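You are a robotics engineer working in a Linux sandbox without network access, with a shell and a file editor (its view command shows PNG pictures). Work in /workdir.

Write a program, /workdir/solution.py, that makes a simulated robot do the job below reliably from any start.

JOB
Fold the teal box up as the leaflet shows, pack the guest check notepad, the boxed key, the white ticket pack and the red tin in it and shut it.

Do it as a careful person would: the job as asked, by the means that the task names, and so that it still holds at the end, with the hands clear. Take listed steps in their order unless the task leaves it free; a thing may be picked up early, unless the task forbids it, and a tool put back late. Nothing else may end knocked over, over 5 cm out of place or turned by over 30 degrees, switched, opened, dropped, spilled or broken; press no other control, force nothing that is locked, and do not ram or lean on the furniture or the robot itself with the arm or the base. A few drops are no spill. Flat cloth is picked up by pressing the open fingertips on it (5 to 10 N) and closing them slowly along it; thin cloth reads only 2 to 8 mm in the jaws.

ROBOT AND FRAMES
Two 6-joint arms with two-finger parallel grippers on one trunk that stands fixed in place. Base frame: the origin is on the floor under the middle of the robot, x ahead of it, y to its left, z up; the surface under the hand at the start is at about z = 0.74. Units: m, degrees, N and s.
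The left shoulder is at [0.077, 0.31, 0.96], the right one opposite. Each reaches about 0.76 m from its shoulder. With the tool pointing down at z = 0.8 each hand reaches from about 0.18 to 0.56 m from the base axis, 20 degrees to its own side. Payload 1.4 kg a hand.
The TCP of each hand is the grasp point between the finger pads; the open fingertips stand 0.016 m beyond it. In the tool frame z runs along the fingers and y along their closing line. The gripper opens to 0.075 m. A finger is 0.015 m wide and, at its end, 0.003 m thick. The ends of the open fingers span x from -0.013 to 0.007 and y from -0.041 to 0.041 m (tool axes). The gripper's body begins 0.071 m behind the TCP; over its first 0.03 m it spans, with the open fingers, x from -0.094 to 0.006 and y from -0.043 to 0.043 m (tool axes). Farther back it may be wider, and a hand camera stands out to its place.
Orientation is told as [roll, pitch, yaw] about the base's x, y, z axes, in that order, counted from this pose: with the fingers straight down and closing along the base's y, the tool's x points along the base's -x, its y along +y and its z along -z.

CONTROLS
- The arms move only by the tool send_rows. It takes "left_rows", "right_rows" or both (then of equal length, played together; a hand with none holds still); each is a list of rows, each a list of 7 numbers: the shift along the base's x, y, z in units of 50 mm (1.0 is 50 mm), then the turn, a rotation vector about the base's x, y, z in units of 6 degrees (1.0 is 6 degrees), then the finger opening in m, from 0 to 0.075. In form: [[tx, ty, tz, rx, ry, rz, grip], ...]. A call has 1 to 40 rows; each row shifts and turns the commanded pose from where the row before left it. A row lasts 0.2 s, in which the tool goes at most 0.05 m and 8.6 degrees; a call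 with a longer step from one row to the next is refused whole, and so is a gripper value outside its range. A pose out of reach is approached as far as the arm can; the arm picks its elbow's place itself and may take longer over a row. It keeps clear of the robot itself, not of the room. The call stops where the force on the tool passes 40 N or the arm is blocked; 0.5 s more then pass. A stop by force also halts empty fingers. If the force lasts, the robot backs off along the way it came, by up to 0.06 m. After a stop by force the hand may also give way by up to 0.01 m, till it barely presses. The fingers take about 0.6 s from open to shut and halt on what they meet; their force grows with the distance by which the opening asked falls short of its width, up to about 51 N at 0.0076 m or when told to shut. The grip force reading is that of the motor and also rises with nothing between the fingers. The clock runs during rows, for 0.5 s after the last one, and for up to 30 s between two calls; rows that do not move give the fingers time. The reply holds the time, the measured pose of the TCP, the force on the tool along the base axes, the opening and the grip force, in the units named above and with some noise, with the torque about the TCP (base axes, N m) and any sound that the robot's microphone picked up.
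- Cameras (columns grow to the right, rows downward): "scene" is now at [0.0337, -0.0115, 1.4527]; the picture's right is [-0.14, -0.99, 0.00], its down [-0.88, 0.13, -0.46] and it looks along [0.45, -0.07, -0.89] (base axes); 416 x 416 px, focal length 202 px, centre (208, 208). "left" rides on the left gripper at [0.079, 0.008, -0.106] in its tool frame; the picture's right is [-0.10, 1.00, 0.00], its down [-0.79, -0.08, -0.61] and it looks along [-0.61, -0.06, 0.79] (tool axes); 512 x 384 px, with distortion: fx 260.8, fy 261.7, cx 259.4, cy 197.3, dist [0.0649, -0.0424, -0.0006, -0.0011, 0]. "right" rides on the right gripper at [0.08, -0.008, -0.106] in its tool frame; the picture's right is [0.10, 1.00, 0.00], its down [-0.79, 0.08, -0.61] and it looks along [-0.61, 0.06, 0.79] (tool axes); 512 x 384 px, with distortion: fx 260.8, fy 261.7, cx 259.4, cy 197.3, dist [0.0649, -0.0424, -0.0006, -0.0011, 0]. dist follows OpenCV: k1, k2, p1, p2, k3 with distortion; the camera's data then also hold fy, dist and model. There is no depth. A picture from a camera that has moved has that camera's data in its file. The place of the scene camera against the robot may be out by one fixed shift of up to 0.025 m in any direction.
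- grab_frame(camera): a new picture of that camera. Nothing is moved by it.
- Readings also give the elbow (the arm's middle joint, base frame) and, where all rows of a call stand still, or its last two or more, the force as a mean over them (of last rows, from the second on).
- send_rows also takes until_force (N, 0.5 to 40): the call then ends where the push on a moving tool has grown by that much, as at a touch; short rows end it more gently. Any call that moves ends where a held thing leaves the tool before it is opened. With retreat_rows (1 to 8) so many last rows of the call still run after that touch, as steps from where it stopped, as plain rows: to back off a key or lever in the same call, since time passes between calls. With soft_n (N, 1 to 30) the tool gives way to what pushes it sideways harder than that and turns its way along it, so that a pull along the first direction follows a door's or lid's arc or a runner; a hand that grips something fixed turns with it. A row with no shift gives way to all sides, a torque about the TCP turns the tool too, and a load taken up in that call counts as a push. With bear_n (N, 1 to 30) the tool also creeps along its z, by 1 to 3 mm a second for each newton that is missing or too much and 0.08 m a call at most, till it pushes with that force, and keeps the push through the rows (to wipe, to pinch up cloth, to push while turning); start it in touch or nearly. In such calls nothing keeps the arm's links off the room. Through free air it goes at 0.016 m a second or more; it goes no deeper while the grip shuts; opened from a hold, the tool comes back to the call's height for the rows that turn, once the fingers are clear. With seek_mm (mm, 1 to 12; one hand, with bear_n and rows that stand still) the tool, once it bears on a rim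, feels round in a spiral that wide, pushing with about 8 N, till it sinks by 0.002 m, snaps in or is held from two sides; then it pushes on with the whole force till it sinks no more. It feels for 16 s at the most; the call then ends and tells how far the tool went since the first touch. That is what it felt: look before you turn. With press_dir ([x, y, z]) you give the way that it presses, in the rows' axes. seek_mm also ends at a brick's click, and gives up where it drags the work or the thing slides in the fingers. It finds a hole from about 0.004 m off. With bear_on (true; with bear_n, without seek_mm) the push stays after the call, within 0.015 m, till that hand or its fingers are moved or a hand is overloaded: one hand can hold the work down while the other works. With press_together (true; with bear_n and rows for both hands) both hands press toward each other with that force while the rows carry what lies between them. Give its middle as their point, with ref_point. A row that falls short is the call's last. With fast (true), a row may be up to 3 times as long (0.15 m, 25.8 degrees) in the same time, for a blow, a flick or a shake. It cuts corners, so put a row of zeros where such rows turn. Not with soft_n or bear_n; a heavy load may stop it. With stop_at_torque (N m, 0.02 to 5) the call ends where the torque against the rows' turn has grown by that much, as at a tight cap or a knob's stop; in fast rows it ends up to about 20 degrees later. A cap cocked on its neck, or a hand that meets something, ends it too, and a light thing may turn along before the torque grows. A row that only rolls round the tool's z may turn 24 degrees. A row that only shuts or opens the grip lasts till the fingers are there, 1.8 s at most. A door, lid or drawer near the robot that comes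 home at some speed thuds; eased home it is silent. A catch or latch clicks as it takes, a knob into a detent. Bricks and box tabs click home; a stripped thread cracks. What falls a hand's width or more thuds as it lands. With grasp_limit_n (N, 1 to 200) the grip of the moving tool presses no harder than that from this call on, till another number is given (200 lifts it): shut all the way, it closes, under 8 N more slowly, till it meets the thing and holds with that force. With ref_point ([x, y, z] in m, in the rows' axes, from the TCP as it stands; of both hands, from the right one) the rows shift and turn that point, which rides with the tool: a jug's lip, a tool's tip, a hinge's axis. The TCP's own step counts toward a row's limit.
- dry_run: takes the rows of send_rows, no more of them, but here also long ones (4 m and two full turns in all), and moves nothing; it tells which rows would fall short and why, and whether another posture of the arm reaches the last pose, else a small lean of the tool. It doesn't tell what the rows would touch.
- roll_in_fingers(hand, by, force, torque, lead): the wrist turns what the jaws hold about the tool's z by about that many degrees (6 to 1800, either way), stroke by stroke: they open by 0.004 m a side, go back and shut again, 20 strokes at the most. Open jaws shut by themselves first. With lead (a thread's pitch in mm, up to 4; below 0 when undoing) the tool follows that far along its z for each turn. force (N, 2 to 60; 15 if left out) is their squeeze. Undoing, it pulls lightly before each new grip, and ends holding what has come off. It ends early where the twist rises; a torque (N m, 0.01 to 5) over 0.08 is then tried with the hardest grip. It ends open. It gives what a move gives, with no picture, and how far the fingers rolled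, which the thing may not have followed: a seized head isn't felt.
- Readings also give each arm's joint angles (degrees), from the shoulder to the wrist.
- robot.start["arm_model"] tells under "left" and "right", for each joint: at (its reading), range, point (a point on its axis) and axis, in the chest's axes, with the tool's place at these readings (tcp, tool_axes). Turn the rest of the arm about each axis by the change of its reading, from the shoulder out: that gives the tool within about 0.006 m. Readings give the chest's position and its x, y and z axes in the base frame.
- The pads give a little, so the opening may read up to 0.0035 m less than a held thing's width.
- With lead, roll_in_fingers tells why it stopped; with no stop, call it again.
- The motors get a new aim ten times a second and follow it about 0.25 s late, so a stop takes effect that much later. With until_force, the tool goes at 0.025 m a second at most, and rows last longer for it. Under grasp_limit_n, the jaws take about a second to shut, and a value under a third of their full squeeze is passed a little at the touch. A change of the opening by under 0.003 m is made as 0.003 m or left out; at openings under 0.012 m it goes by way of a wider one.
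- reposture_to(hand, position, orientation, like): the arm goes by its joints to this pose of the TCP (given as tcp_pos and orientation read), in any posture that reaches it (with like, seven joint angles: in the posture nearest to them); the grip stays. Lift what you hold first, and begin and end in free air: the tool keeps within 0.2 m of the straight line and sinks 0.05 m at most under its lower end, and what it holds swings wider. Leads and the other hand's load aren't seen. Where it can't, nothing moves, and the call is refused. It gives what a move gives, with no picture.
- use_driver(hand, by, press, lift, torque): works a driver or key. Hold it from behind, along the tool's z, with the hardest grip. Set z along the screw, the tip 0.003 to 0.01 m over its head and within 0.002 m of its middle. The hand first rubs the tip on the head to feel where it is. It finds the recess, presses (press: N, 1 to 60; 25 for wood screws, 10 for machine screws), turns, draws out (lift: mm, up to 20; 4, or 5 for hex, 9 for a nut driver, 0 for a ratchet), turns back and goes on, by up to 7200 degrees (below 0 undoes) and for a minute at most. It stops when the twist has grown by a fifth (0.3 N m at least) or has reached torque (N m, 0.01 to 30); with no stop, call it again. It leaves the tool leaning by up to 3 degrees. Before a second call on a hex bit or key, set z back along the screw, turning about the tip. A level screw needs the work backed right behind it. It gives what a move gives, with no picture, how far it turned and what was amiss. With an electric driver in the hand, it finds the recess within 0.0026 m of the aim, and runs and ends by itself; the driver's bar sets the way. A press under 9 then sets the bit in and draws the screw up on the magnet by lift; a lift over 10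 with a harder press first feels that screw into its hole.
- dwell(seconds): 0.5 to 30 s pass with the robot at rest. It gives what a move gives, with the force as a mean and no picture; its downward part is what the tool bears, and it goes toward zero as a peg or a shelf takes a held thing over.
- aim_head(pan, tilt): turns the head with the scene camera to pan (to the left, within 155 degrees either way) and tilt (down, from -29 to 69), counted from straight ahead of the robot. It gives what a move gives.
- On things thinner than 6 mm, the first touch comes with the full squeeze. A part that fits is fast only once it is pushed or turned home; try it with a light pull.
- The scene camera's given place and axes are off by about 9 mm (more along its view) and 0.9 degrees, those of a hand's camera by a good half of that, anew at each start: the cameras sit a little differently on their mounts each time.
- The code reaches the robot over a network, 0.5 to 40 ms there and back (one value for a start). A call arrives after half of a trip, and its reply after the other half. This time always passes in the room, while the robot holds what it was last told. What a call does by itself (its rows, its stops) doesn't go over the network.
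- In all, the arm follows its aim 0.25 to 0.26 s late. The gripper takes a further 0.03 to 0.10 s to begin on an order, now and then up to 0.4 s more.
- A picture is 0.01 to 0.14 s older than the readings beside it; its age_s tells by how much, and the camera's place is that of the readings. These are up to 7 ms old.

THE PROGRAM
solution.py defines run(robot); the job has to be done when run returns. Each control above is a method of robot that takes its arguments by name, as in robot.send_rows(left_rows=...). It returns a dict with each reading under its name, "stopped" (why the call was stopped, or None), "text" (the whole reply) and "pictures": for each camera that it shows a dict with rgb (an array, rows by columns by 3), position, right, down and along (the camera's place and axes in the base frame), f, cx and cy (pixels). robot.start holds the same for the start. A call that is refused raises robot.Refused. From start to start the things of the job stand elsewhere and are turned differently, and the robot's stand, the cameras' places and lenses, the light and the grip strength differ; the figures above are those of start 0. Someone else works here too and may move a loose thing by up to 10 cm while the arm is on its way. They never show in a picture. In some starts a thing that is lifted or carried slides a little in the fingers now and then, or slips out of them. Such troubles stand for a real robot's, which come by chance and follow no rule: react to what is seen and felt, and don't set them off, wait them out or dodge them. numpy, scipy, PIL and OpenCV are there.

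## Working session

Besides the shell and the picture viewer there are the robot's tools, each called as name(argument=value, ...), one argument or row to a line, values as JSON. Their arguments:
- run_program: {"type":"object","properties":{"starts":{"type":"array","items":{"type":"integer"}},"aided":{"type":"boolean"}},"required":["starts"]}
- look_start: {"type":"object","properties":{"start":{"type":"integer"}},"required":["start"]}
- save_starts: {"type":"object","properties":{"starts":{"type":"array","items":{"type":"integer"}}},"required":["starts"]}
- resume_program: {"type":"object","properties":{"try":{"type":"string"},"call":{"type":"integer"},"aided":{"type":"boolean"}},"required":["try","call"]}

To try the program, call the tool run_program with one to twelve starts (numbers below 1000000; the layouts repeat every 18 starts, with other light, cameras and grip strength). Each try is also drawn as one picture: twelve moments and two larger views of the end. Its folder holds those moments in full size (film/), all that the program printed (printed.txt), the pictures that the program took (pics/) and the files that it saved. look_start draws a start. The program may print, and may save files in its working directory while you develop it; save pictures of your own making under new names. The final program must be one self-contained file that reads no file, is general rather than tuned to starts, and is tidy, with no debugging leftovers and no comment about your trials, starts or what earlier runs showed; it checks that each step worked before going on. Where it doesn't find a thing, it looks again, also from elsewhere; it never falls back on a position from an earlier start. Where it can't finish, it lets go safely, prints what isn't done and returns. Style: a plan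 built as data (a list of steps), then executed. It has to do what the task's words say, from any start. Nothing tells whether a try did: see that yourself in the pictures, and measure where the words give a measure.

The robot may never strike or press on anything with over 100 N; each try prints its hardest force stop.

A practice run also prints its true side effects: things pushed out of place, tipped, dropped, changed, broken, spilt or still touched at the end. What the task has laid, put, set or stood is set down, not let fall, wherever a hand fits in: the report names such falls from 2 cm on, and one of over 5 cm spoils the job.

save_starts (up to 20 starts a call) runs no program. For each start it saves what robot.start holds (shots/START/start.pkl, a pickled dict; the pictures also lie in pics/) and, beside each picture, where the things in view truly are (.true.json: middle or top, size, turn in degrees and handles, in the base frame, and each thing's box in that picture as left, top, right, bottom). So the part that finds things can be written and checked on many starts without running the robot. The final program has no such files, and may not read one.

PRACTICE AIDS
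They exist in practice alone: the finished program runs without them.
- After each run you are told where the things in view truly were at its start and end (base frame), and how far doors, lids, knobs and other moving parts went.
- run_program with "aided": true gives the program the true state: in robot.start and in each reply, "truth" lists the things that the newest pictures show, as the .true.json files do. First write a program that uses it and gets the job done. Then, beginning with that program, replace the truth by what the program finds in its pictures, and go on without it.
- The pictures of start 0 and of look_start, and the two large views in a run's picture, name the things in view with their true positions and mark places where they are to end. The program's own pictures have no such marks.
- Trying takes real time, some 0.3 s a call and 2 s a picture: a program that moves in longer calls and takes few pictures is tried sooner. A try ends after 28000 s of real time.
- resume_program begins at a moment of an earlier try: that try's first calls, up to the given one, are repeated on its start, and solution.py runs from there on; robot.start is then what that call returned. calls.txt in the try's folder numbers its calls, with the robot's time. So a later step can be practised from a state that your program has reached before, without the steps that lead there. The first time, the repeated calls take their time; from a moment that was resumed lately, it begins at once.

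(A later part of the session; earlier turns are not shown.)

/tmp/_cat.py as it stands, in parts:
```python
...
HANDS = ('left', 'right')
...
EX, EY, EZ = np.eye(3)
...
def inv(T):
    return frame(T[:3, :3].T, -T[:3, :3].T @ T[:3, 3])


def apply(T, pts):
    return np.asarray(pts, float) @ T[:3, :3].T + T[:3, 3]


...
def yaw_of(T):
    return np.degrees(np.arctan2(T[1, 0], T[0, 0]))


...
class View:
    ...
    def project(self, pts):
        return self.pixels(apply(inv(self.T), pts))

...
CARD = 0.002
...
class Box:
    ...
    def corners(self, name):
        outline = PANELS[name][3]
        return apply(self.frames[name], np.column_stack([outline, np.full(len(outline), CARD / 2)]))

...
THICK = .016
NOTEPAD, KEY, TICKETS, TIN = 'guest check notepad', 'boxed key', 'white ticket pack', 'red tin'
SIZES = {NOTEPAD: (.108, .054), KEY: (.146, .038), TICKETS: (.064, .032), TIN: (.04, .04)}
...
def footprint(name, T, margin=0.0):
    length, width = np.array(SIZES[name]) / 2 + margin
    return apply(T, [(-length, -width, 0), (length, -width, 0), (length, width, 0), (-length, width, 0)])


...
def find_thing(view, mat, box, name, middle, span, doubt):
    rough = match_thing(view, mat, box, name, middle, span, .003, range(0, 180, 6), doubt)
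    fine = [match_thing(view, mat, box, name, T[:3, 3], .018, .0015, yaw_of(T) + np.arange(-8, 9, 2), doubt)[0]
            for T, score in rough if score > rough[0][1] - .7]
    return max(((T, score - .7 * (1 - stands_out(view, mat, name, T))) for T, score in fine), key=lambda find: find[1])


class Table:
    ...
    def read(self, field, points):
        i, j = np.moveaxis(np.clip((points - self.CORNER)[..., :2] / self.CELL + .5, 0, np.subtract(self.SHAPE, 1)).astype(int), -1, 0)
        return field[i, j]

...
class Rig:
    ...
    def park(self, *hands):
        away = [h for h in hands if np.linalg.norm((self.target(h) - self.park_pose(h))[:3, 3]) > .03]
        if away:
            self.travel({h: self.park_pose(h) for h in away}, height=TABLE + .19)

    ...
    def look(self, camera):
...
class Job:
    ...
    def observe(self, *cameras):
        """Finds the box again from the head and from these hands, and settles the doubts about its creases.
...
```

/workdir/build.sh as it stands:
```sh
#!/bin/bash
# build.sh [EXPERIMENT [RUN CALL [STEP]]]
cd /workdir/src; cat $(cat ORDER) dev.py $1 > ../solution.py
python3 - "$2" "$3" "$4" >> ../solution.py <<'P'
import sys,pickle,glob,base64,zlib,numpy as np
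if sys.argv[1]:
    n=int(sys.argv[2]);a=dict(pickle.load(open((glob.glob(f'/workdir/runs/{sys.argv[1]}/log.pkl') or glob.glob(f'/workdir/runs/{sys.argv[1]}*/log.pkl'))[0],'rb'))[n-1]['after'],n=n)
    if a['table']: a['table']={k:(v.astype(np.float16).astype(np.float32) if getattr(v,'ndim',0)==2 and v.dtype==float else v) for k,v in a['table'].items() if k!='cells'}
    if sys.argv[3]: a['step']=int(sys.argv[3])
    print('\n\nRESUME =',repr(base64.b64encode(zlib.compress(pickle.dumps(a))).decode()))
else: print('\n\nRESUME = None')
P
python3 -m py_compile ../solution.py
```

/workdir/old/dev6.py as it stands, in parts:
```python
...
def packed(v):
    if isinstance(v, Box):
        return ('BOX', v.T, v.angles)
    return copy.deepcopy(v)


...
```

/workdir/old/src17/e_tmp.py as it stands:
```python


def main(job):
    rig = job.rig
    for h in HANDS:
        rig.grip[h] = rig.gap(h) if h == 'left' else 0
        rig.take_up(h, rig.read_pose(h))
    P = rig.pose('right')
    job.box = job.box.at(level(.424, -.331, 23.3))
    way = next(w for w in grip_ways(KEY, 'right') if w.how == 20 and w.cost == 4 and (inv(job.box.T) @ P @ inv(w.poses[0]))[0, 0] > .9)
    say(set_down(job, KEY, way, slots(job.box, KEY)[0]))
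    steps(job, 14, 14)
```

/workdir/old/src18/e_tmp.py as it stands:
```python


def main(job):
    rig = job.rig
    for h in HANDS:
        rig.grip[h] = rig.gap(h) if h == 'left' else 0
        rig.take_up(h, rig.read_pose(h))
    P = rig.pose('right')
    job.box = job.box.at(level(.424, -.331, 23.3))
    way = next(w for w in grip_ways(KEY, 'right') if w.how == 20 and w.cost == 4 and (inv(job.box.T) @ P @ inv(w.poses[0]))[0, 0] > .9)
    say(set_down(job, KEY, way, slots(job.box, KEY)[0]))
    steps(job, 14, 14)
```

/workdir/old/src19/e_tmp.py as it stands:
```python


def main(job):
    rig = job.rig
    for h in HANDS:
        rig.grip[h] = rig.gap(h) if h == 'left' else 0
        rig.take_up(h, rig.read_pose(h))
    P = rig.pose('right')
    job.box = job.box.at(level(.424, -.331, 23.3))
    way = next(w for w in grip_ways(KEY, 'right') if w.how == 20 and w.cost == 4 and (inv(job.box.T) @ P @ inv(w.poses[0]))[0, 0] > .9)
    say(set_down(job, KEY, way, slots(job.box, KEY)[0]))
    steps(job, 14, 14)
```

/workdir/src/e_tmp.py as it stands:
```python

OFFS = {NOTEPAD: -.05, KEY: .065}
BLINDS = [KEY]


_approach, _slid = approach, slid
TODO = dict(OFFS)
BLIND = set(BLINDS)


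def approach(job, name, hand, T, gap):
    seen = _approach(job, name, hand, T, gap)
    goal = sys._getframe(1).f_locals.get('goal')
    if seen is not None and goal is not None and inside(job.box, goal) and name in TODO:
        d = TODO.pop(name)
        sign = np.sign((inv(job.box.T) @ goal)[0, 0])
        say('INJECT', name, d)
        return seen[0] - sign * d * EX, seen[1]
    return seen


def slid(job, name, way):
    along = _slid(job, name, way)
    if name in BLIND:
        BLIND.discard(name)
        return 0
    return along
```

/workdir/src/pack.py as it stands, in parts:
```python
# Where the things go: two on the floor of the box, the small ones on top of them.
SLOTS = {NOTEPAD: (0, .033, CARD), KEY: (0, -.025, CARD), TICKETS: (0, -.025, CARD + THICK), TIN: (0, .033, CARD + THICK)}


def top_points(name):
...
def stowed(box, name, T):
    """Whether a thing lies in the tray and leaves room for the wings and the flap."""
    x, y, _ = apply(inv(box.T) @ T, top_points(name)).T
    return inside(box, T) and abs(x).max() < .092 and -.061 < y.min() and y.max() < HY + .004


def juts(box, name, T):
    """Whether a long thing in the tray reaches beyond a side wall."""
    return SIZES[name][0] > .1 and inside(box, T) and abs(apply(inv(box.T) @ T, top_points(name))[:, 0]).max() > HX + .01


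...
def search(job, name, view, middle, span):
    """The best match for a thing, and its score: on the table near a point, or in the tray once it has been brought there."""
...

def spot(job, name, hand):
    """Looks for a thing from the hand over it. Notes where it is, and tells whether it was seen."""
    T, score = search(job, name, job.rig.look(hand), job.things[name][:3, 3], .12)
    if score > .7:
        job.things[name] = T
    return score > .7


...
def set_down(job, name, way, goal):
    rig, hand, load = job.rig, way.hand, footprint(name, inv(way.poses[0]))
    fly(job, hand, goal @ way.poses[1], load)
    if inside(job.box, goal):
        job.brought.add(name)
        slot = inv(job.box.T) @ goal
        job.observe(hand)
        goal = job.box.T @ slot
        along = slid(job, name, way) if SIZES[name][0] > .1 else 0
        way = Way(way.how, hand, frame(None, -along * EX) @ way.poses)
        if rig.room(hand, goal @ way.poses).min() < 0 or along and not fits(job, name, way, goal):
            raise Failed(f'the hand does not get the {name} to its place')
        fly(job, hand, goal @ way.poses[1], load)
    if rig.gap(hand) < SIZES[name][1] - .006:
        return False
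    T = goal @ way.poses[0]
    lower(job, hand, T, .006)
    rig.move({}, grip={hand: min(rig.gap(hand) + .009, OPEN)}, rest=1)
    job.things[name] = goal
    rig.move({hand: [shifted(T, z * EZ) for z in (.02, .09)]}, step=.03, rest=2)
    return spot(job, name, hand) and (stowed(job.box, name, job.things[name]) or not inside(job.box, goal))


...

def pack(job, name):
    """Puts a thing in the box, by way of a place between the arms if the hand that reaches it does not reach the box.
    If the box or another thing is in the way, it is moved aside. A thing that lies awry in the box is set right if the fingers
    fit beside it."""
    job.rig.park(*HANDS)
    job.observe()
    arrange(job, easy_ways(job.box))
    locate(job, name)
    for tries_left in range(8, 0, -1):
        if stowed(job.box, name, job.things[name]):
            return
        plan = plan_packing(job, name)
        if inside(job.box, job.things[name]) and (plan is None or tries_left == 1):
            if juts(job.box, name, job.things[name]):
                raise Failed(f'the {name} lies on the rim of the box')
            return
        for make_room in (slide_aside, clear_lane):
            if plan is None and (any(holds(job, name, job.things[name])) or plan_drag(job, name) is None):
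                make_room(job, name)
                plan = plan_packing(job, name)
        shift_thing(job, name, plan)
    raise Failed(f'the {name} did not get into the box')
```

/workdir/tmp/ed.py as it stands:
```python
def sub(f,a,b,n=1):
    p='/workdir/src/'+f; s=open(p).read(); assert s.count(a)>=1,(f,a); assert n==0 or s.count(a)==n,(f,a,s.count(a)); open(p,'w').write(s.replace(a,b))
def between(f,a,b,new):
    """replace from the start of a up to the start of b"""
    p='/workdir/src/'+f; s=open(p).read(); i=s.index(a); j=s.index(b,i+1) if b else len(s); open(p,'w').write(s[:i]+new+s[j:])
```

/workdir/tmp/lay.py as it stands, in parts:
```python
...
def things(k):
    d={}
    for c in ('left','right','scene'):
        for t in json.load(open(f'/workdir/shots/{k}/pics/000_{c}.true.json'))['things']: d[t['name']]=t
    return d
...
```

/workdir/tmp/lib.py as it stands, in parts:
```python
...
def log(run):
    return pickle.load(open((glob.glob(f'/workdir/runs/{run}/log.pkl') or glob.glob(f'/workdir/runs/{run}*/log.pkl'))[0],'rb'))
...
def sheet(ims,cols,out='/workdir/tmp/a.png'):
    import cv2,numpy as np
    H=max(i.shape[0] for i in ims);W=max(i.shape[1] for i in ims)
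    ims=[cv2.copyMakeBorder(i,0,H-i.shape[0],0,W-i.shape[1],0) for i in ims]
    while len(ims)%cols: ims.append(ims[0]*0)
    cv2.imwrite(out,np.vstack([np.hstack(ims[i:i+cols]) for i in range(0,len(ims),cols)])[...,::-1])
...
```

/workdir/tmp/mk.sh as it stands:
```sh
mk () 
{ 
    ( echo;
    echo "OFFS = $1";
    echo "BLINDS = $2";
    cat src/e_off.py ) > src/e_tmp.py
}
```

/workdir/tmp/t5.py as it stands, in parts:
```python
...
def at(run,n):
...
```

View /workdir/tmp/a.png

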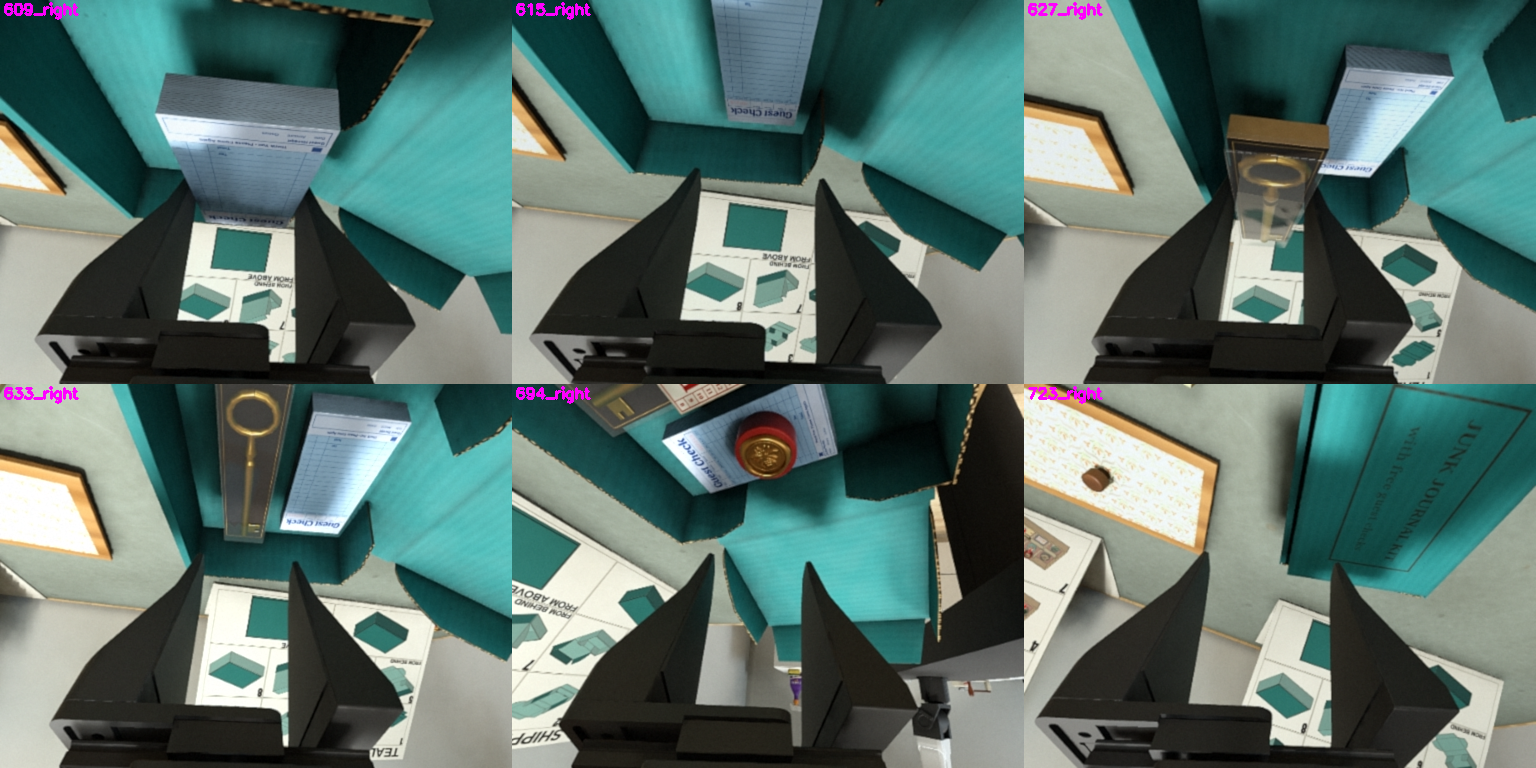

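```bash
cd /workdir && cat > tmp/u4.py <<'E'
from t5 import *
import cv2
from lib import sheet
ims=[]
def view_at(run,n):
    job=at(run,n); r=log(run)[n-1]
    job.rig.robot.grab_frame=lambda camera,r=r: r
    return job, job.rig.look(r['args']['camera'])
def draw(view,job,Ts,name=KEY):
    im=view.rgb.copy(); k=2 if view.camera=='scene' else 1
    for T,c in Ts:
        P=footprint(name,T)+THICK*T[:3,2]
        cv2.polylines(im,[view.project(P).round().astype(np.int32)],True,c,1)
    for n in ('floor','side+','side-'):
        cv2.polylines(im,[view.project(job.box.corners(n)).round().astype(np.int32)],True,(255,255,0),1)
    if view.camera=='scene':
        u,v=view.project(job.box.T[:3,3]).astype(int); im=cv2.resize(im[v-48:v+48,u-64:u+64],(512,384),interpolation=cv2.INTER_CUBIC)
    return im
if __name__=='__main__':
  run='106_start3004'
  for n in (580,582,605,611):
    job,view=view_at(run,n); job.brought.add(KEY)
    T,s=search(job,KEY,view,job.things[KEY][:3,3],.12)
    print(n,view.camera,apply(inv(job.box.T),T[:3,3]),s)
    ims.append(draw(view,job,[(T,(255,0,255))]))
  sheet(ims,2)
E
python3 tmp/u4.py
```

```text
580 right [ 0.003 -0.03   0.002] 1.0940333008766174
582 scene [ 0.023 -0.023  0.002] 1.2540957927703857
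605 right [ 0.026 -0.028  0.016] 0.5507614612579346
611 right [ 0.024 -0.028  0.002] 1.0762275457382202
```

View /workdir/tmp/a.png

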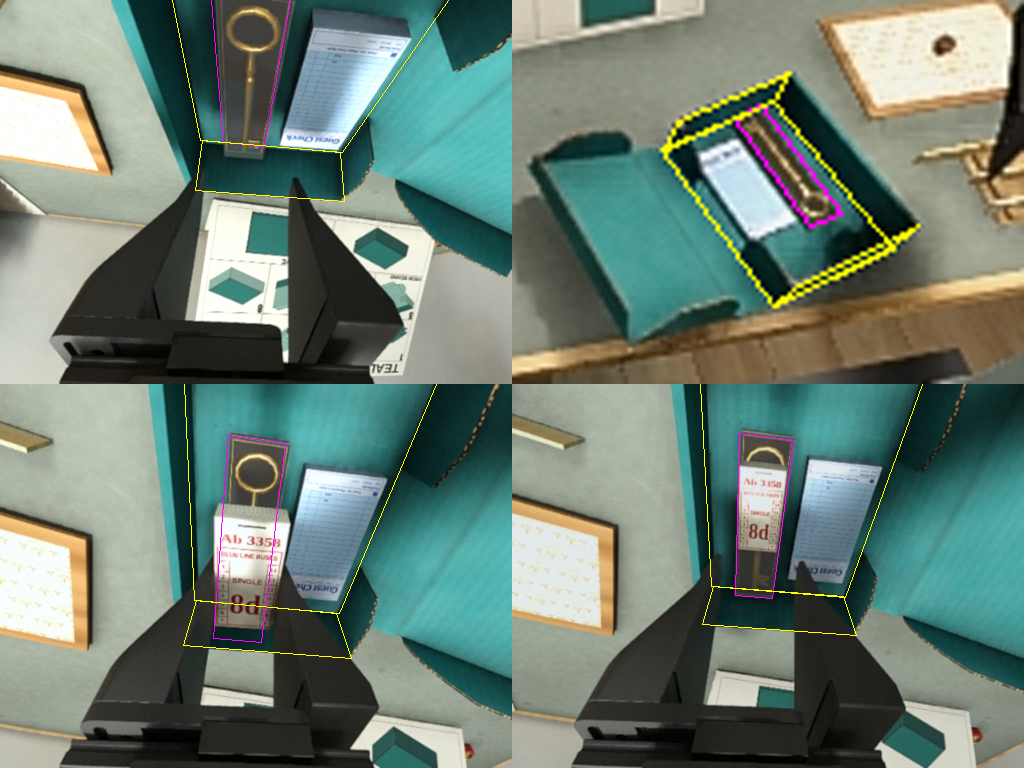

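```bash
cd /workdir && cat > tmp/u5.py <<'E'
from u4 import *
import glob,os
for d in sorted(glob.glob('runs/09[7-9]_*')+glob.glob('runs/10[02]_*'))[int(sys.argv[1])::2]:
    run=os.path.basename(d); txt=open(d+'/dev.txt').read()
    out=[]
    for name,step,nxt in ((NOTEPAD,14,KEY),(KEY,15,TICKETS)):
        m=re.search(r'#(\d+) STEP %d.*?#(\d+)\s+spot %s scene'%(step,nxt),txt,re.S)
        if not m: continue
        ns=[int(m[1]),int(m[2])]
        m2=re.search(r'#(\d+) STEP %d'%(step+1),txt)
        if m2: ns.append(int(m2[1]))
        sl=re.findall(r'carry %s right (-?\d+)'%name,txt)[-1]
        out.append(f'{name[:5]} sl {sl:>3}')
        for n in ns:
            try: job,view=view_at(run,n)
            except Exception as e: out.append('   --'); continue
            job.brought.add(name)
            T,s=find_thing(view,job.mats[view.camera],job.box,name,job.box.T[:3,3]+CARD*EZ,.05,lambda p:-.25)
            x,y,_=1000*apply(inv(job.box.T),T[:3,3])
            out.append(f'{view.camera[0]} {x:3.0f} {y:3.0f} {(yaw_of(T)-yaw_of(job.box.T)+90)%180-90:3.0f} {s:.2f}{" " if stowed(job.box,name,T) else "!"}|')
    print(run[:3],run[-4:],*out,flush=True)
E
(OMP_NUM_THREADS=1 timeout 570 python3 tmp/u5.py 0 > tmp/o0.txt & OMP_NUM_THREADS=1 timeout 570 python3 tmp/u5.py 1 > tmp/o1.txt; wait); sort tmp/o0.txt tmp/o1.txt
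```

```text
097 1039 guest sl   0 r   5  36   1 1.57 | s   8  31  -1 1.84 | r   5  34  -2 1.49 | boxed sl   0 r   5 -25   2 1.32 | s   9 -22  -1 1.02 | s   9 -24  -1 0.53 |
097 1040 guest sl  30 r  -4  37   1 1.06 | s  -5  38   0 1.80 | r  -8  37   1 1.34 | boxed sl   0 r  -9 -26   1 1.34 | s  -2 -22   0 1.15 | r  -8 -24   1 0.76 |
097 1041 guest sl  20 s   5  34  -3 1.83 | s   4  35  -3 1.83 | r   2  33   2 1.22 | boxed sl  10 r  -6 -28   0 1.24 | s   2 -26  -1 0.95 | r   2 -27   0 1.03 |
097 1042 guest sl  30 r   1  32   2 1.53 | s   3  33  -1 1.86 | r  -1  31   4 1.41 | boxed sl  30 r  -4 -31  -0 1.01 | s   5 -26  -4 1.06 | r   7 -29  -1 0.89 |
097 1043 guest sl   0 r  -3  33   1 1.47 | s   1  34  -1 1.83 | r  -3  34   1 1.36 | boxed sl  30 r  -6 -25  -1 1.09 | s   4 -20  -3 1.09 | r  -3 -25  -1 0.89 |
097 1044 guest sl  30 s   9  26   1 1.70 | s   7  25   1 1.69 | r   8  31  -1 0.60 | boxed sl  30 r  -7 -28  -1 0.97 | s   4 -22  -4 1.14 | r  -8 -26  -2 0.77 |
097 1057 guest sl   0 r   0  36   2 1.64 | s   2  39   2 1.79 | r   0  37   2 1.48 | boxed sl   0 r  -3 -24   2 1.37 | s  -8 -22  -0 1.09 | s  -6 -27  -3 0.54 |
097 1058 guest sl  30 r  -6  34   2 1.32 | s  -5  33  -1 1.85 | r  -8  32   1 1.34 | boxed sl   0 r  -3 -25   1 1.26 | s   5 -19  -1 1.14 | r   0 -25   1 0.68 |
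097 1059 guest sl  10 r  -0  33  -1 1.46 | s   4  36   0 1.77 | r  10  35   1 1.33 | boxed sl  10 r  -7 -26   1 1.28 | s  -1 -21   0 1.05 | r  -7 -25   1 0.95 |
097 1060 guest sl  30 r  -4  31  -1 1.25 | s  -1  31  -2 1.85 | r  -3  29   0 1.29 | boxed sl -20 r   2 -28   0 1.32 | s   4 -22   0 1.22 | r  -4 -27   1 0.76 |
097 1064 guest sl  20 r   3  32   0 1.39 | s   5  34  -0 1.85 | r   3  33   0 1.32 | boxed sl  20 r  -7 -26   0 1.14 | s   2 -21  -1 1.14 | s  -4 -22  -1 0.61 |
097 1071 guest sl   0 r  -1  36   1 1.57 | s  -1  33   1 1.81 | r  -3  32   1 1.36 | boxed sl  10 r  -3 -24   1 1.24 | s   3 -20  -1 1.20 | r  -6 -25   2 0.96 |
098 1072 guest sl  30 r   8  32   1 1.37 | s   6  36   1 1.81 | r  15  33   1 1.38 | boxed sl  20 r  -5 -25   1 1.03 | s   0 -18  -1 1.19 | r  -8 -24   1 0.97 |
098 1073 guest sl  30 r   1  32   1 1.21 | s   1  34   0 1.91 | r   2  31   3 1.46 | boxed sl  30 r   4 -26  -1 1.00 | s   5 -22  -2 1.22 | r  -5 -25   0 0.80 |
098 1074 guest sl   0 r  -3  31   0 1.33 | s   1  32  -2 1.80 | r  -4  33  -2 1.28 | boxed sl   0 r  -4 -28   0 1.28 | s  -4 -23  -0 1.17 | r  -4 -28   1 0.83 |
098 1075 guest sl   0 r  -6  33   1 1.73 | s  -3  35  -1 1.87 | r  -6  33  -1 1.50 | boxed sl   0 r   1 -27   1 1.36 | s  -5 -24  -0 1.01 | s  -6 -28  -1 0.46 |
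098 1076 guest sl  30 r  -6  35   0 1.22 | s  -3  37  -1 1.85 | r  -5  37   0 1.46 | boxed sl   0 r  -4 -24   2 1.36 | s  -0 -18  -1 1.19 | r  -6 -24  -0 0.78 |
098 1077 guest sl  20 r  -0  33   0 1.38 | s   0  36   0 1.84 | r  -1  34   0 1.33 | boxed sl   0 r  -4 -29   2 1.14 | s   4 -23   0 1.19 | r  -3 -27   0 0.96 |
098 1078 guest sl  30 r  -1  29  -1 1.26 | s  -2  31  -2 1.84 | r   0  32   1 1.34 | boxed sl  30 r  -3 -30   1 1.06 | s   4 -22  -1 1.24 | r  -3 -29  -0 0.79 |
098 1079 guest sl   0 r  -2  32   1 1.50 | s   2  31  -2 1.83 | r  -0  32   1 1.37 | boxed sl  30 r   1 -26  -1 0.98 | s   4 -20   0 1.11 | r   5 -26   1 0.85 |
098 1080 guest sl  30 r  -4  31  -0 1.23 | s  -4  34  -1 1.85 | r  -5  33  -0 1.28 | boxed sl  20 r  -2 -27  -0 1.15 | s   5 -22  -3 1.17 | r  -3 -27  -0 0.86 |
098 1081 guest sl  10 r   3  34   0 1.57 | s   3  33   1 1.87 | r   2  31   0 1.48 | boxed sl  30 r  -7 -28   0 1.14 | s   1 -23  -3 1.24 | r  -8 -26  -0 0.84 |
098 1082 guest sl  20 r   4  31  -2 1.41 | s   5  30  -2 1.83 | r  10  30   1 1.38 | boxed sl  20 r  -2 -28   1 1.26 | s   4 -23  -0 1.22 | s  47  28 -82 0.12!|
098 1083
099 1080 guest sl  30 r  -2  32  -0 1.31 | s  -1  34  -1 1.85 | r  -2  31   1 1.35 | boxed sl  30 r  -1 -29   1 1.04 | s   4 -21   1 1.20 | r  -4 -27   1 0.88 |
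099 1083 guest sl   0 r   2  32  -1 1.65 | s   3  34  -1 1.86 | r   3  32   1 1.32 | boxed sl  30 r   7 -27  -1 0.97 | s  11 -22  -1 1.12 | r  12 -27   1 0.75 |
099 1084 guest sl   0 r  -1  32  -1 1.58 | s   0  34   1 1.86 | r   3  34   1 1.43 | boxed sl  30 r   5 -25  -1 1.24 | s   8 -22  -4 1.22 | r   2 -27  -1 0.75 |
099 1085 guest sl   0 r  -4  31   1 1.61 | s  -1  32   1 1.84 | r  -6  29   1 1.34 | boxed sl -10 r  -1 -30  -1 1.27 | s   3 -23  -1 1.20 | s   1 -24  -1 0.36 |
099 1086 guest sl   0 s   1  31  -0 1.71 | s   2  32  -0 1.70 | r  -4  31  -1 1.16 | boxed sl -10 r   6 -28   1 1.26 | s   6 -24  -2 0.95 | s   9 -24  -0 0.53 |
099 1087
099 1088 guest sl  10 r  -5  32   1 1.50 | s  -6  33   1 1.69 | r  -1  35   1 1.46 | boxed sl  30 r   6 -30   1 1.29 | s  12 -24  -0 1.08 | r  10 -25   0 0.93 |
099 1089 guest sl  30 r   5  31  -1 1.53 | s   7  32  -1 1.86 | r   6  33   1 1.55 | boxed sl  30 r   1 -30   1 1.01 | s   7 -27  -1 1.19 | r  -3 -29   1 0.70 |
099 1096 guest sl  30 r  -3  33  -1 1.61 | s  -1  29   0 1.83 | r  -1  34   3 1.35 | boxed sl  30 r  -2 -29   1 0.97 | s   5 -24   0 1.20 | r  -1 -26   0 0.90 |
099 1098 guest sl  30 r   3  33   1 1.23 | s   0  33  -0 1.83 | r   1  32   0 1.36 | boxed sl  30 r   4 -26   0 1.05 | s   7 -21  -1 1.20 | s   5 -21  -1 0.03 |
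099 1100 guest sl   0 r  -1  32  -1 1.72 | s   2  30   0 1.87 | r   3  32  -3 1.65 | boxed sl  30 r  -2 -29  -3 1.32 | s   1 -24  -5 1.15 | s   5 -23  -2 0.56 |
099 1101 guest sl   0 r  -4  30  -1 1.52 | s  -3  33   1 1.82 | r  -6  31  -1 1.44 | boxed sl   0 r  -8 -28   1 1.19 | s   3 -23   1 1.12 | r  -8 -28   1 0.71 |
100 1103 guest sl  10 r  -4  36  -1 1.38 | s  -0  37  -1 1.86 | r  -4  36   2 1.39 | boxed sl -10 r   5 -24   2 1.43 | s   4 -20  -1 1.25 | s   3 -20  -1 0.76 |
100 1104 guest sl  30 r   1  32  -0 1.54 | s   1  33   1 1.81 | r  -1  31  -0 1.46 | boxed sl -10 r   1 -29   2 1.38 | s   2 -20  -0 1.24 | r  -5 -27   1 0.92 |
100 1105 guest sl  30 r   0  31  -1 1.43 | s   0  34   1 1.85 | r  -4  32  -1 1.57 | boxed sl   0 r  -3 -29   1 1.35 | s   3 -23   1 1.16 | r  -1 -26   1 0.81 |
100 1106 guest sl  10 r  -8  32   2 1.55 | s  -8  32   1 1.88 | s  -7  24   0 1.78 | boxed sl  30 s  22 -26  -2 1.11!| s  24 -25   1 1.11!| r  24 -25   1 1.11!|
100 1107 guest sl  30 r   7  32  -1 1.39 | s  10  31  -1 1.88 | r  13  31  -1 1.35 | boxed sl  10 r   1 -25   1 1.18 | s   8 -21   1 1.20 | r  -3 -23   1 0.88 |
100 1110 guest sl   0 r   4  32   1 1.65 | s   6  33   0 1.86 | r   5  31   1 1.59 | boxed sl  30 r  11 -29   1 1.22 | s  12 -22  -1 1.22 | r  11 -28  -0 0.69 |
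100 1111 guest sl   0 r  -5  34  -2 1.74 | s  -6  34  -1 1.88 | r  -7  34  -2 1.61 | boxed sl   0 r  -2 -27   0 1.37 | s  -7 -23  -3 1.10 | r  -2 -25   0 0.98 |
100 1113 guest sl  10 s   7  33  -0 1.71 | s   5  34  -0 1.71 | r   5  30   2 1.09 | boxed sl  10 r  -6 -27   2 1.13 | s  -1 -19  -0 1.19 | r  -6 -27   2 0.97 |
100 1114 guest sl  30 r   0  32   0 1.61 | s   4  30  -1 1.85 | r   3  33   2 1.39 | boxed sl  30 r  -2 -26   0 0.93 | s   3 -21  -0 1.21 | r   7 -23   1 0.87 |
100 1117 guest sl  10 r   0  32   0 1.50 | s   4  35  -0 1.84 | r  -3  31  -2 1.46 | boxed sl   0 r  -7 -29   0 1.37 | s   1 -19  -2 1.24 | r  -7 -24   0 0.89 |
100 1118 guest sl  20 r   4  33   1 1.52 | s   4  33   1 1.80 | r   6  32   1 1.40 | boxed sl  20 r  -6 -25  -1 1.24 | s   0 -20  -1 1.20 | s   2 -21  -1 0.06 |
100 1123 guest sl  30 r  -5  34   1 1.42 | s  -5  34   0 1.82 | r  -7  33  -1 1.51 | boxed sl   0 r  -1 -26   1 1.35 | s  -2 -20  -2 1.29 | r  -2 -26   1 0.91 |
102 3000 guest sl   0 r   1  33   2 1.59 | s   3  32  -1 1.76 | r   8  35   2 1.57 | boxed sl  30 r  -6 -25   2 1.24 | s  -8 -18   1 1.02 | r  -2 -26   2 0.80 |
102 3001 guest sl   0 r  -1  30   1 1.65 | s   3  31   1 1.82 | r  -0  32  -1 1.55 | boxed sl   0 r  -4 -28   1 1.41 | s  -4 -25  -1 1.15 | s  -5 -27  -1 0.54 |
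102 3002 guest sl  30 r   3  31  -1 1.36 | s  -2  35  -2 1.86 | r  -7  34   1 1.48 | boxed sl   0 r  -3 -26   1 1.36 | s   0 -21   0 1.24 | r  -2 -27   1 0.74 |
102 3003 guest sl   0 r  -3  31   1 1.34 | s   2  33  -2 1.67 | r  -0  32   3 1.24 | boxed sl  10 r  -4 -26   1 1.14 | s   2 -18  -2 1.19 | r  -6 -25   1 0.82 |
102 3004 guest sl  30 r   3  30   1 1.58 | s   1  31   0 1.83 | r   4  31   1 1.55 | boxed sl  30 r  -8 -29  -1 1.06 | s  -4 -21  -2 1.17 | r  -5 -28   1 0.96 |
102 3005 guest sl   0 r   1  35   1 1.74 | s   0  37   2 1.82 | r  -1  34   0 1.48 | boxed sl  30 r  -9 -24  -2 1.04 | s  -3 -18  -2 1.16 | r  -9 -24   0 0.80 |
102 3006 guest sl   0 r  -5  32   1 1.65 | s  -2  34   0 1.82 | r  -3  33   0 1.34 | boxed sl  30 r  -3 -27  -2 1.14 | s   6 -19  -4 1.17 | r   9 -26  -1 0.74 |
102 3007 guest sl  10 r   2  32   1 1.53 | s   4  32   1 1.74 | s   5  30  -1 1.59 | boxed sl   0 s  56 -42 -17 1.26!| s  56 -42 -17 1.26!| r  60 -26   1 0.62!|
102 3008 guest sl  30 r   0  34   0 1.35 | s   1  31  -1 1.69 | r  -0  33   2 1.43 | boxed sl  20 r  -8 -27   0 1.13 | s   1 -24  -1 1.07 | s  -0 -27   1 0.62 |
102 3009 guest sl   0 r  -6  35  -1 1.47 | s  -3  33   0 1.86 | r  -2  33  -0 1.42 | boxed sl  30 r  -8 -27  -0 1.12 | s -10 -22  -0 1.19 | s -10 -24  -0 0.62 |
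102 3010 guest sl   0 r   2  31   1 1.25 | s   2  31  -2 1.58 | r   8  33   2 1.15 | boxed sl  30 r  -1 -27  -2 1.17 | s   7 -25  -4 1.03 | s   5 -25  -4 0.60 |
102 3011 guest sl  10 r -12  33  -0 1.25 | s  -2  34  -1 1.79 | r  -3  31   2 1.20 | boxed sl   0 r  -6 -25   2 1.26 | s  -0 -18  -0 1.22 | r  -5 -24   2 0.85 |
```

```bash
cd /workdir && cat > tmp/p2.py <<'E'
import sys; sys.path.insert(0,'tmp')
from ed import *
sub('pack.py',"TIN: (0, .033, CARD + THICK)}\n","TIN: (0, .033, CARD + THICK)}\nLONG = (NOTEPAD, KEY)\n",1)
sub('pack.py',"return SIZES[name][0] > .1 and inside","return name in LONG and inside",1)
sub('pack.py',"if SIZES[name][0] > .1 else 0","if name in LONG else 0",1)
sub('pack.py','''def spot(job, name, hand):
    """Looks for a thing from the hand over it. Notes where it is, and tells whether it was seen."""
    T, score = search(job, name, job.rig.look(hand),''','''def spot(job, name, camera):
    """Looks for a thing about where it should be. Notes where it is, and tells whether it was seen."""
    T, score = search(job, name, job.rig.look(camera),''',1)
sub('pack.py','''def pack(job, name):''','''def packed(job, name):
    """Whether a thing is stowed. The hand may have seen only part of a long one, so the head has a look at it too."""
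    if name in LONG and stowed(job.box, name, job.things[name]):
        job.rig.park(*HANDS)
        job.observe()
        spot(job, name, 'scene')
    return stowed(job.box, name, job.things[name])


def pack(job, name):''',1)
sub('pack.py','''        if stowed(job.box, name, job.things[name]):
            return
        plan =''','''        if packed(job, name):
            return
        plan =''',1)
E
python3 tmp/p2.py; source tmp/mk.sh; mk "{NOTEPAD: -.05, KEY: .065}" "[KEY]"; ./build.sh e_tmp.py 102_start3004 544 13
```

```text
(no output)
```

resume_program(
  try="102_start3004",
  call=544,
)

```text
start 3004: the program ran to its end; ended at 1265 s after 160 calls; force stops 0; side effects: none; picture: runs/107_start3004/film.png
truly, at the start (base frame, m): teal box middle [0.43, -0.277, 0.741], turned 15.0 degrees; guest check notepad middle [0.46, 0.153, 0.748], turned -28.0 degrees; teal box inside top [0.43, -0.276, 0.742], turned 15.0 degrees; boxed key middle [0.333, 0.161, 0.748], turned -73.0 degrees; white ticket pack middle [0.551, 0.19, 0.748], turned 160.0 degrees; red tin middle [0.67, 0.078, 0.748], turned 168.0 degrees; teal box left lid wing middle [0.263, -0.11, 0.741], turned to 0.0 degrees (shut 90.0, open 0.0); teal box lid middle [0.378, -0.083, 0.741], turned to 0.0 degrees (shut 90.0, open 0.0); teal box left back ear middle [0.28, -0.212, 0.741], turned to 0.0 degrees (shut 90.0, open 0.0); teal box back wall middle [0.404, -0.178, 0.741], turned to -0.0 degrees (shut 90.0, open 0.0); teal box lid flap middle [0.354, 0.008, 0.741], turned to -0.0 degrees (shut 90.0, open 0.0); teal box left side middle [0.306, -0.31, 0.741], turned to 0.0 degrees (shut 90.0, open 0.0); teal box right lid wing middle [0.492, -0.049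, 0.741], turned to 0.0 degrees (shut 90.0, open 0.0); teal box right back ear middle [0.528, -0.146, 0.741], turned to 0.0 degrees (shut 90.0, open 0.0); teal box right side middle [0.554, -0.244, 0.741], turned to 0.0 degrees (shut 90.0, open 0.0); teal box left front ear middle [0.332, -0.408, 0.741], turned to -0.0 degrees (shut 90.0, open 0.0)
truly, at the end (base frame, m): red tin middle [0.362, -0.342, 0.766], turned -175.0 degrees; teal box left lid wing middle [0.271, -0.389, 0.773], turned to 90.7 degrees (shut 90.0, open 0.0); teal box left side middle [0.268, -0.392, 0.769], turned to 89.5 degrees (shut 90.0, open 0.0); teal box wall top middle [0.38, -0.445, 0.796], turned to 88.2 degrees (shut 90.0, open 0.0); teal box lid middle [0.366, -0.368, 0.794], turned to 93.6 degrees (shut 90.0, open 0.0); teal box inner wall middle [0.38, -0.442, 0.769], turned to 91.0 degrees (shut 90.0, open 0.0); teal box front wall middle [0.381, -0.447, 0.769], turned to 89.5 degrees (shut 90.0, open 0.0); teal box back wall middle [0.354, -0.299, 0.769], turned to 87.9 degrees (shut 90.0, open 0.0); short divider middle [0.316, -0.675, 0.755], turned -90.0 degrees; teal box right side middle [0.467, -0.355, 0.769], turned to 89.5 degrees (shut 90.0, open 0.0); short divider middle [0.35, -0.675, 0.755], turned -90.0 degrees; divider rest middle [0.35, -0.675, 0.746], turned -90.0 degrees; long divider middle [0.384, -0.675, 0.755], turned -90.0 degrees; keepsake box lid middle [0.52, -0.658, 0.756], turned -90.0 degrees
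truly, parts that move: teal box left lid wing turns from 90 (shut) to 0 (open) degrees: 0 at the start, 0 to 91 on the way, 90.7 at the end; teal box lid turns from 90 (shut) to 0 (open) degrees: 0 at the start, -1.6 to 93.6 on the way, 93.6 at the end; teal box left back ear turns from 90 (shut) to 0 (open) degrees: 0 at the start, 0 to 88.7 on the way, 88.6 at the end; teal box back wall turns from 90 (shut) to 0 (open) degrees: -0 at the start, -0 to 90.4 on the way, 87.9 at the end; teal box lid flap turns from 90 (shut) to 0 (open) degrees: -0 at the start, -0 to 107.1 on the way, 86.3 at the end; teal box left side turns from 90 (shut) to 0 (open) degrees: 0 at the start, 0 to 89.5 on the way, 89.5 at the end; teal box right lid wing turns from 90 (shut) to 0 (open) degrees: 0 at the start, 0 to 95 on the way, 94.9 at the end; teal box right back ear turns from 90 (shut) to 0 (open) degrees: 0 at the start, 0 to 87.4 on the way, 87.3 at the end
done 704
```

```bash
cd /workdir && cut -c1-170 runs/107_start3004/dev.txt | grep  "key\|FAIL\|END\|stop"; source tmp/mk.sh; mk "{NOTEPAD: -.07, KEY: -.07}" "[KEY, NOTEPAD]"; ./build.sh e_tmp.py 102_start3004 544 13
```

```text
#565 STEP 14 pack the boxed key t=997
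#567   spot boxed key scene (0.330,0.160,108) 1.42 
#567  carry boxed key right 30 cost 6.0 room 99 merit 6.0 (0.330,0.160,108) -> (0.379,-0.425,14)
#569   spot boxed key right (0.327,0.173,108) 1.04 
#569 INJECT boxed key 0.065
#576   held boxed key 0.005 0.67
#582   spot boxed key right (0.332,-0.474,52) 0.19 (0.391,-0.426,14) 1.15 
#585   spot boxed key scene (0.501,-0.537,10) 0.56 (0.400,-0.419,12) 1.22 
#585  carry boxed key right 10 cost 2.0 room 99 merit 8.5 (0.400,-0.419,12) -> (0.379,-0.427,15)
#587   spot boxed key right (0.526,-0.287,66) 0.27 (0.383,-0.428,14) 1.20 
#594   held boxed key 0.003 0.8
#600   spot boxed key right (0.293,-0.452,16) 0.37 (0.374,-0.431,14) 1.33 
#603   spot boxed key scene (0.502,-0.537,10) 0.57 (0.384,-0.423,14) 1.16 
#704 END t=1265 1, the hardest at 40 N
```

resume_program(
  try="102_start3004",
  call=544,
)

```text
start 3004: the program ran to its end; ended at 1250 s after 148 calls; force stops 0; side effects: none; picture: runs/108_start3004/film.png
truly, at the start (base frame, m): teal box middle [0.43, -0.277, 0.741], turned 15.0 degrees; guest check notepad middle [0.46, 0.153, 0.748], turned -28.0 degrees; teal box inside top [0.43, -0.276, 0.742], turned 15.0 degrees; boxed key middle [0.333, 0.161, 0.748], turned -73.0 degrees; white ticket pack middle [0.551, 0.19, 0.748], turned 160.0 degrees; red tin middle [0.67, 0.078, 0.748], turned 168.0 degrees; teal box left lid wing middle [0.263, -0.11, 0.741], turned to 0.0 degrees (shut 90.0, open 0.0); teal box lid middle [0.378, -0.083, 0.741], turned to 0.0 degrees (shut 90.0, open 0.0); teal box left back ear middle [0.28, -0.212, 0.741], turned to 0.0 degrees (shut 90.0, open 0.0); teal box back wall middle [0.404, -0.178, 0.741], turned to -0.0 degrees (shut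 90.0, open 0.0); teal box lid flap middle [0.354, 0.008, 0.741], turned to -0.0 degrees (shut 90.0, open 0.0); teal box left side middle [0.306, -0.31, 0.741], turned to 0.0 degrees (shut 90.0, open 0.0); teal box right lid wing middle [0.492, -0.049, 0.741], turned to 0.0 degrees (shut 90.0, open 0.0); teal box right back ear middle [0.528, -0.146, 0.741], turned to 0.0 degrees (shut 90.0, open 0.0); teal box right side middle [0.554, -0.244, 0.741], turned to 0.0 degrees (shut 90.0, open 0.0); teal box left front ear middle [0.332, -0.408, 0.741], turned to -0.0 degrees (shut 90.0, open 0.0)
truly, at the end (base frame, m): red tin middle [0.363, -0.365, 0.766], turned -171.0 degrees; teal box left lid wing middle [0.277, -0.417, 0.772], turned to 90.8 degrees (shut 90.0, open 0.0); teal box left side middle [0.274, -0.421, 0.769], turned to 89.5 degrees (shut 90.0, open 0.0); teal box lid middle [0.371, -0.393, 0.794], turned to 93.8 degrees (shut 90.0, open 0.0); teal box wall top middle [0.388, -0.469, 0.796], turned to 88.2 degrees (shut 90.0, open 0.0); teal box inner wall middle [0.388, -0.466, 0.769], turned to 91.0 degrees (shut 90.0, open 0.0); teal box front wall middle [0.389, -0.471, 0.769], turned to 89.5 degrees (shut 90.0, open 0.0); teal box back wall middle [0.356, -0.325, 0.769], turned to 87.9 degrees (shut 90.0, open 0.0); teal box right side middle [0.471, -0.376, 0.769], turned to 89.5 degrees (shut 90.0, open 0.0); short divider middle [0.316, -0.675, 0.755], turned -90.0 degrees; short divider middle [0.35, -0.675, 0.755], turned -90.0 degrees; divider rest middle [0.35, -0.675, 0.746], turned -90.0 degrees; long divider middle [0.384, -0.675, 0.755], turned -90.0 degrees; keepsake box lid middle [0.52, -0.658, 0.756], turned -90.0 degrees
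truly, parts that move: teal box left lid wing turns from 90 (shut) to 0 (open) degrees: 0 at the start, 0 to 91 on the way, 90.8 at the end; teal box lid turns from 90 (shut) to 0 (open) degrees: 0 at the start, -1.6 to 93.8 on the way, 93.8 at the end; teal box left back ear turns from 90 (shut) to 0 (open) degrees: 0 at the start, 0 to 88.7 on the way, 84.3 at the end; teal box back wall turns from 90 (shut) to 0 (open) degrees: -0 at the start, -0 to 90.4 on the way, 87.9 at the end; teal box lid flap turns from 90 (shut) to 0 (open) degrees: -0 at the start, -0 to 104 on the way, 86.1 at the end; teal box left side turns from 90 (shut) to 0 (open) degrees: 0 at the start, 0 to 89.5 on the way, 89.5 at the end; teal box right lid wing turns from 90 (shut) to 0 (open) degrees: 0 at the start, 0 to 95 on the way, 94.9 at the end; teal box right back ear turns from 90 (shut) to 0 (open) degrees: 0 at the start, 0 to 87.4 on the way, 87.3 at the end
done 692
```

```bash
cd /workdir && cut -c1-170 runs/108_start3004/dev.txt | grep  "key\|notepad\|FAIL\|END\|stop"
```

```text
#544 STEP 13 pack the guest check notepad t=965
#547   spot guest check notepad scene (0.463,0.156,64) 1.58 
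#547  carry guest check notepad right 30 cost 9.2 room 99 merit 0.2 (0.463,0.156,64) -> (0.365,-0.369,14)
#549   spot guest check notepad right (0.460,0.162,60) 1.42 
#549 INJECT guest check notepad -0.07
#556   held guest check notepad -0.028 0.67
#562   spot guest check notepad right (0.500,-0.235,24) 0.32 (0.332,-0.375,14) 1.18 
#565   spot guest check notepad scene (0.308,-0.348,94) -0.13 (0.335,-0.375,14) 1.76 
#565 STEP 14 pack the boxed key t=997
#567   spot boxed key scene (0.330,0.160,108) 1.42 
#567  carry boxed key right 30 cost 6.0 room 99 merit 6.0 (0.330,0.160,108) -> (0.377,-0.422,13)
#569   spot boxed key right (0.328,0.170,108) 1.04 
#569 INJECT boxed key -0.07
#576   held boxed key -0.062 0.66
#582   spot boxed key right (0.298,-0.477,46) 0.19 (0.305,-0.444,164) 0.44 
#584   spot boxed key scene (0.706,0.239,0) 0.53 (0.313,-0.434,16) 1.28 
#585  carry boxed key right 0 cost 0.0 room 99 merit 12.0 (0.318,-0.435,18) -> (0.377,-0.422,13)
#587   spot boxed key right (0.290,-0.446,14) 0.70 (0.319,-0.440,11) 1.30 
#594   held boxed key 0.006 0.8
#600   spot boxed key right (0.486,-0.332,18) 0.36 (0.376,-0.424,14) 1.39 
#603   spot boxed key scene (0.500,-0.536,10) 0.57 (0.381,-0.419,12) 1.11 
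#692 END t=1250 1, the hardest at 40 N
```

```bash
cd /workdir && rm -rf old/src20 && cp -r src old/src20 && ./build.sh ""
```

```text
(no output)
```

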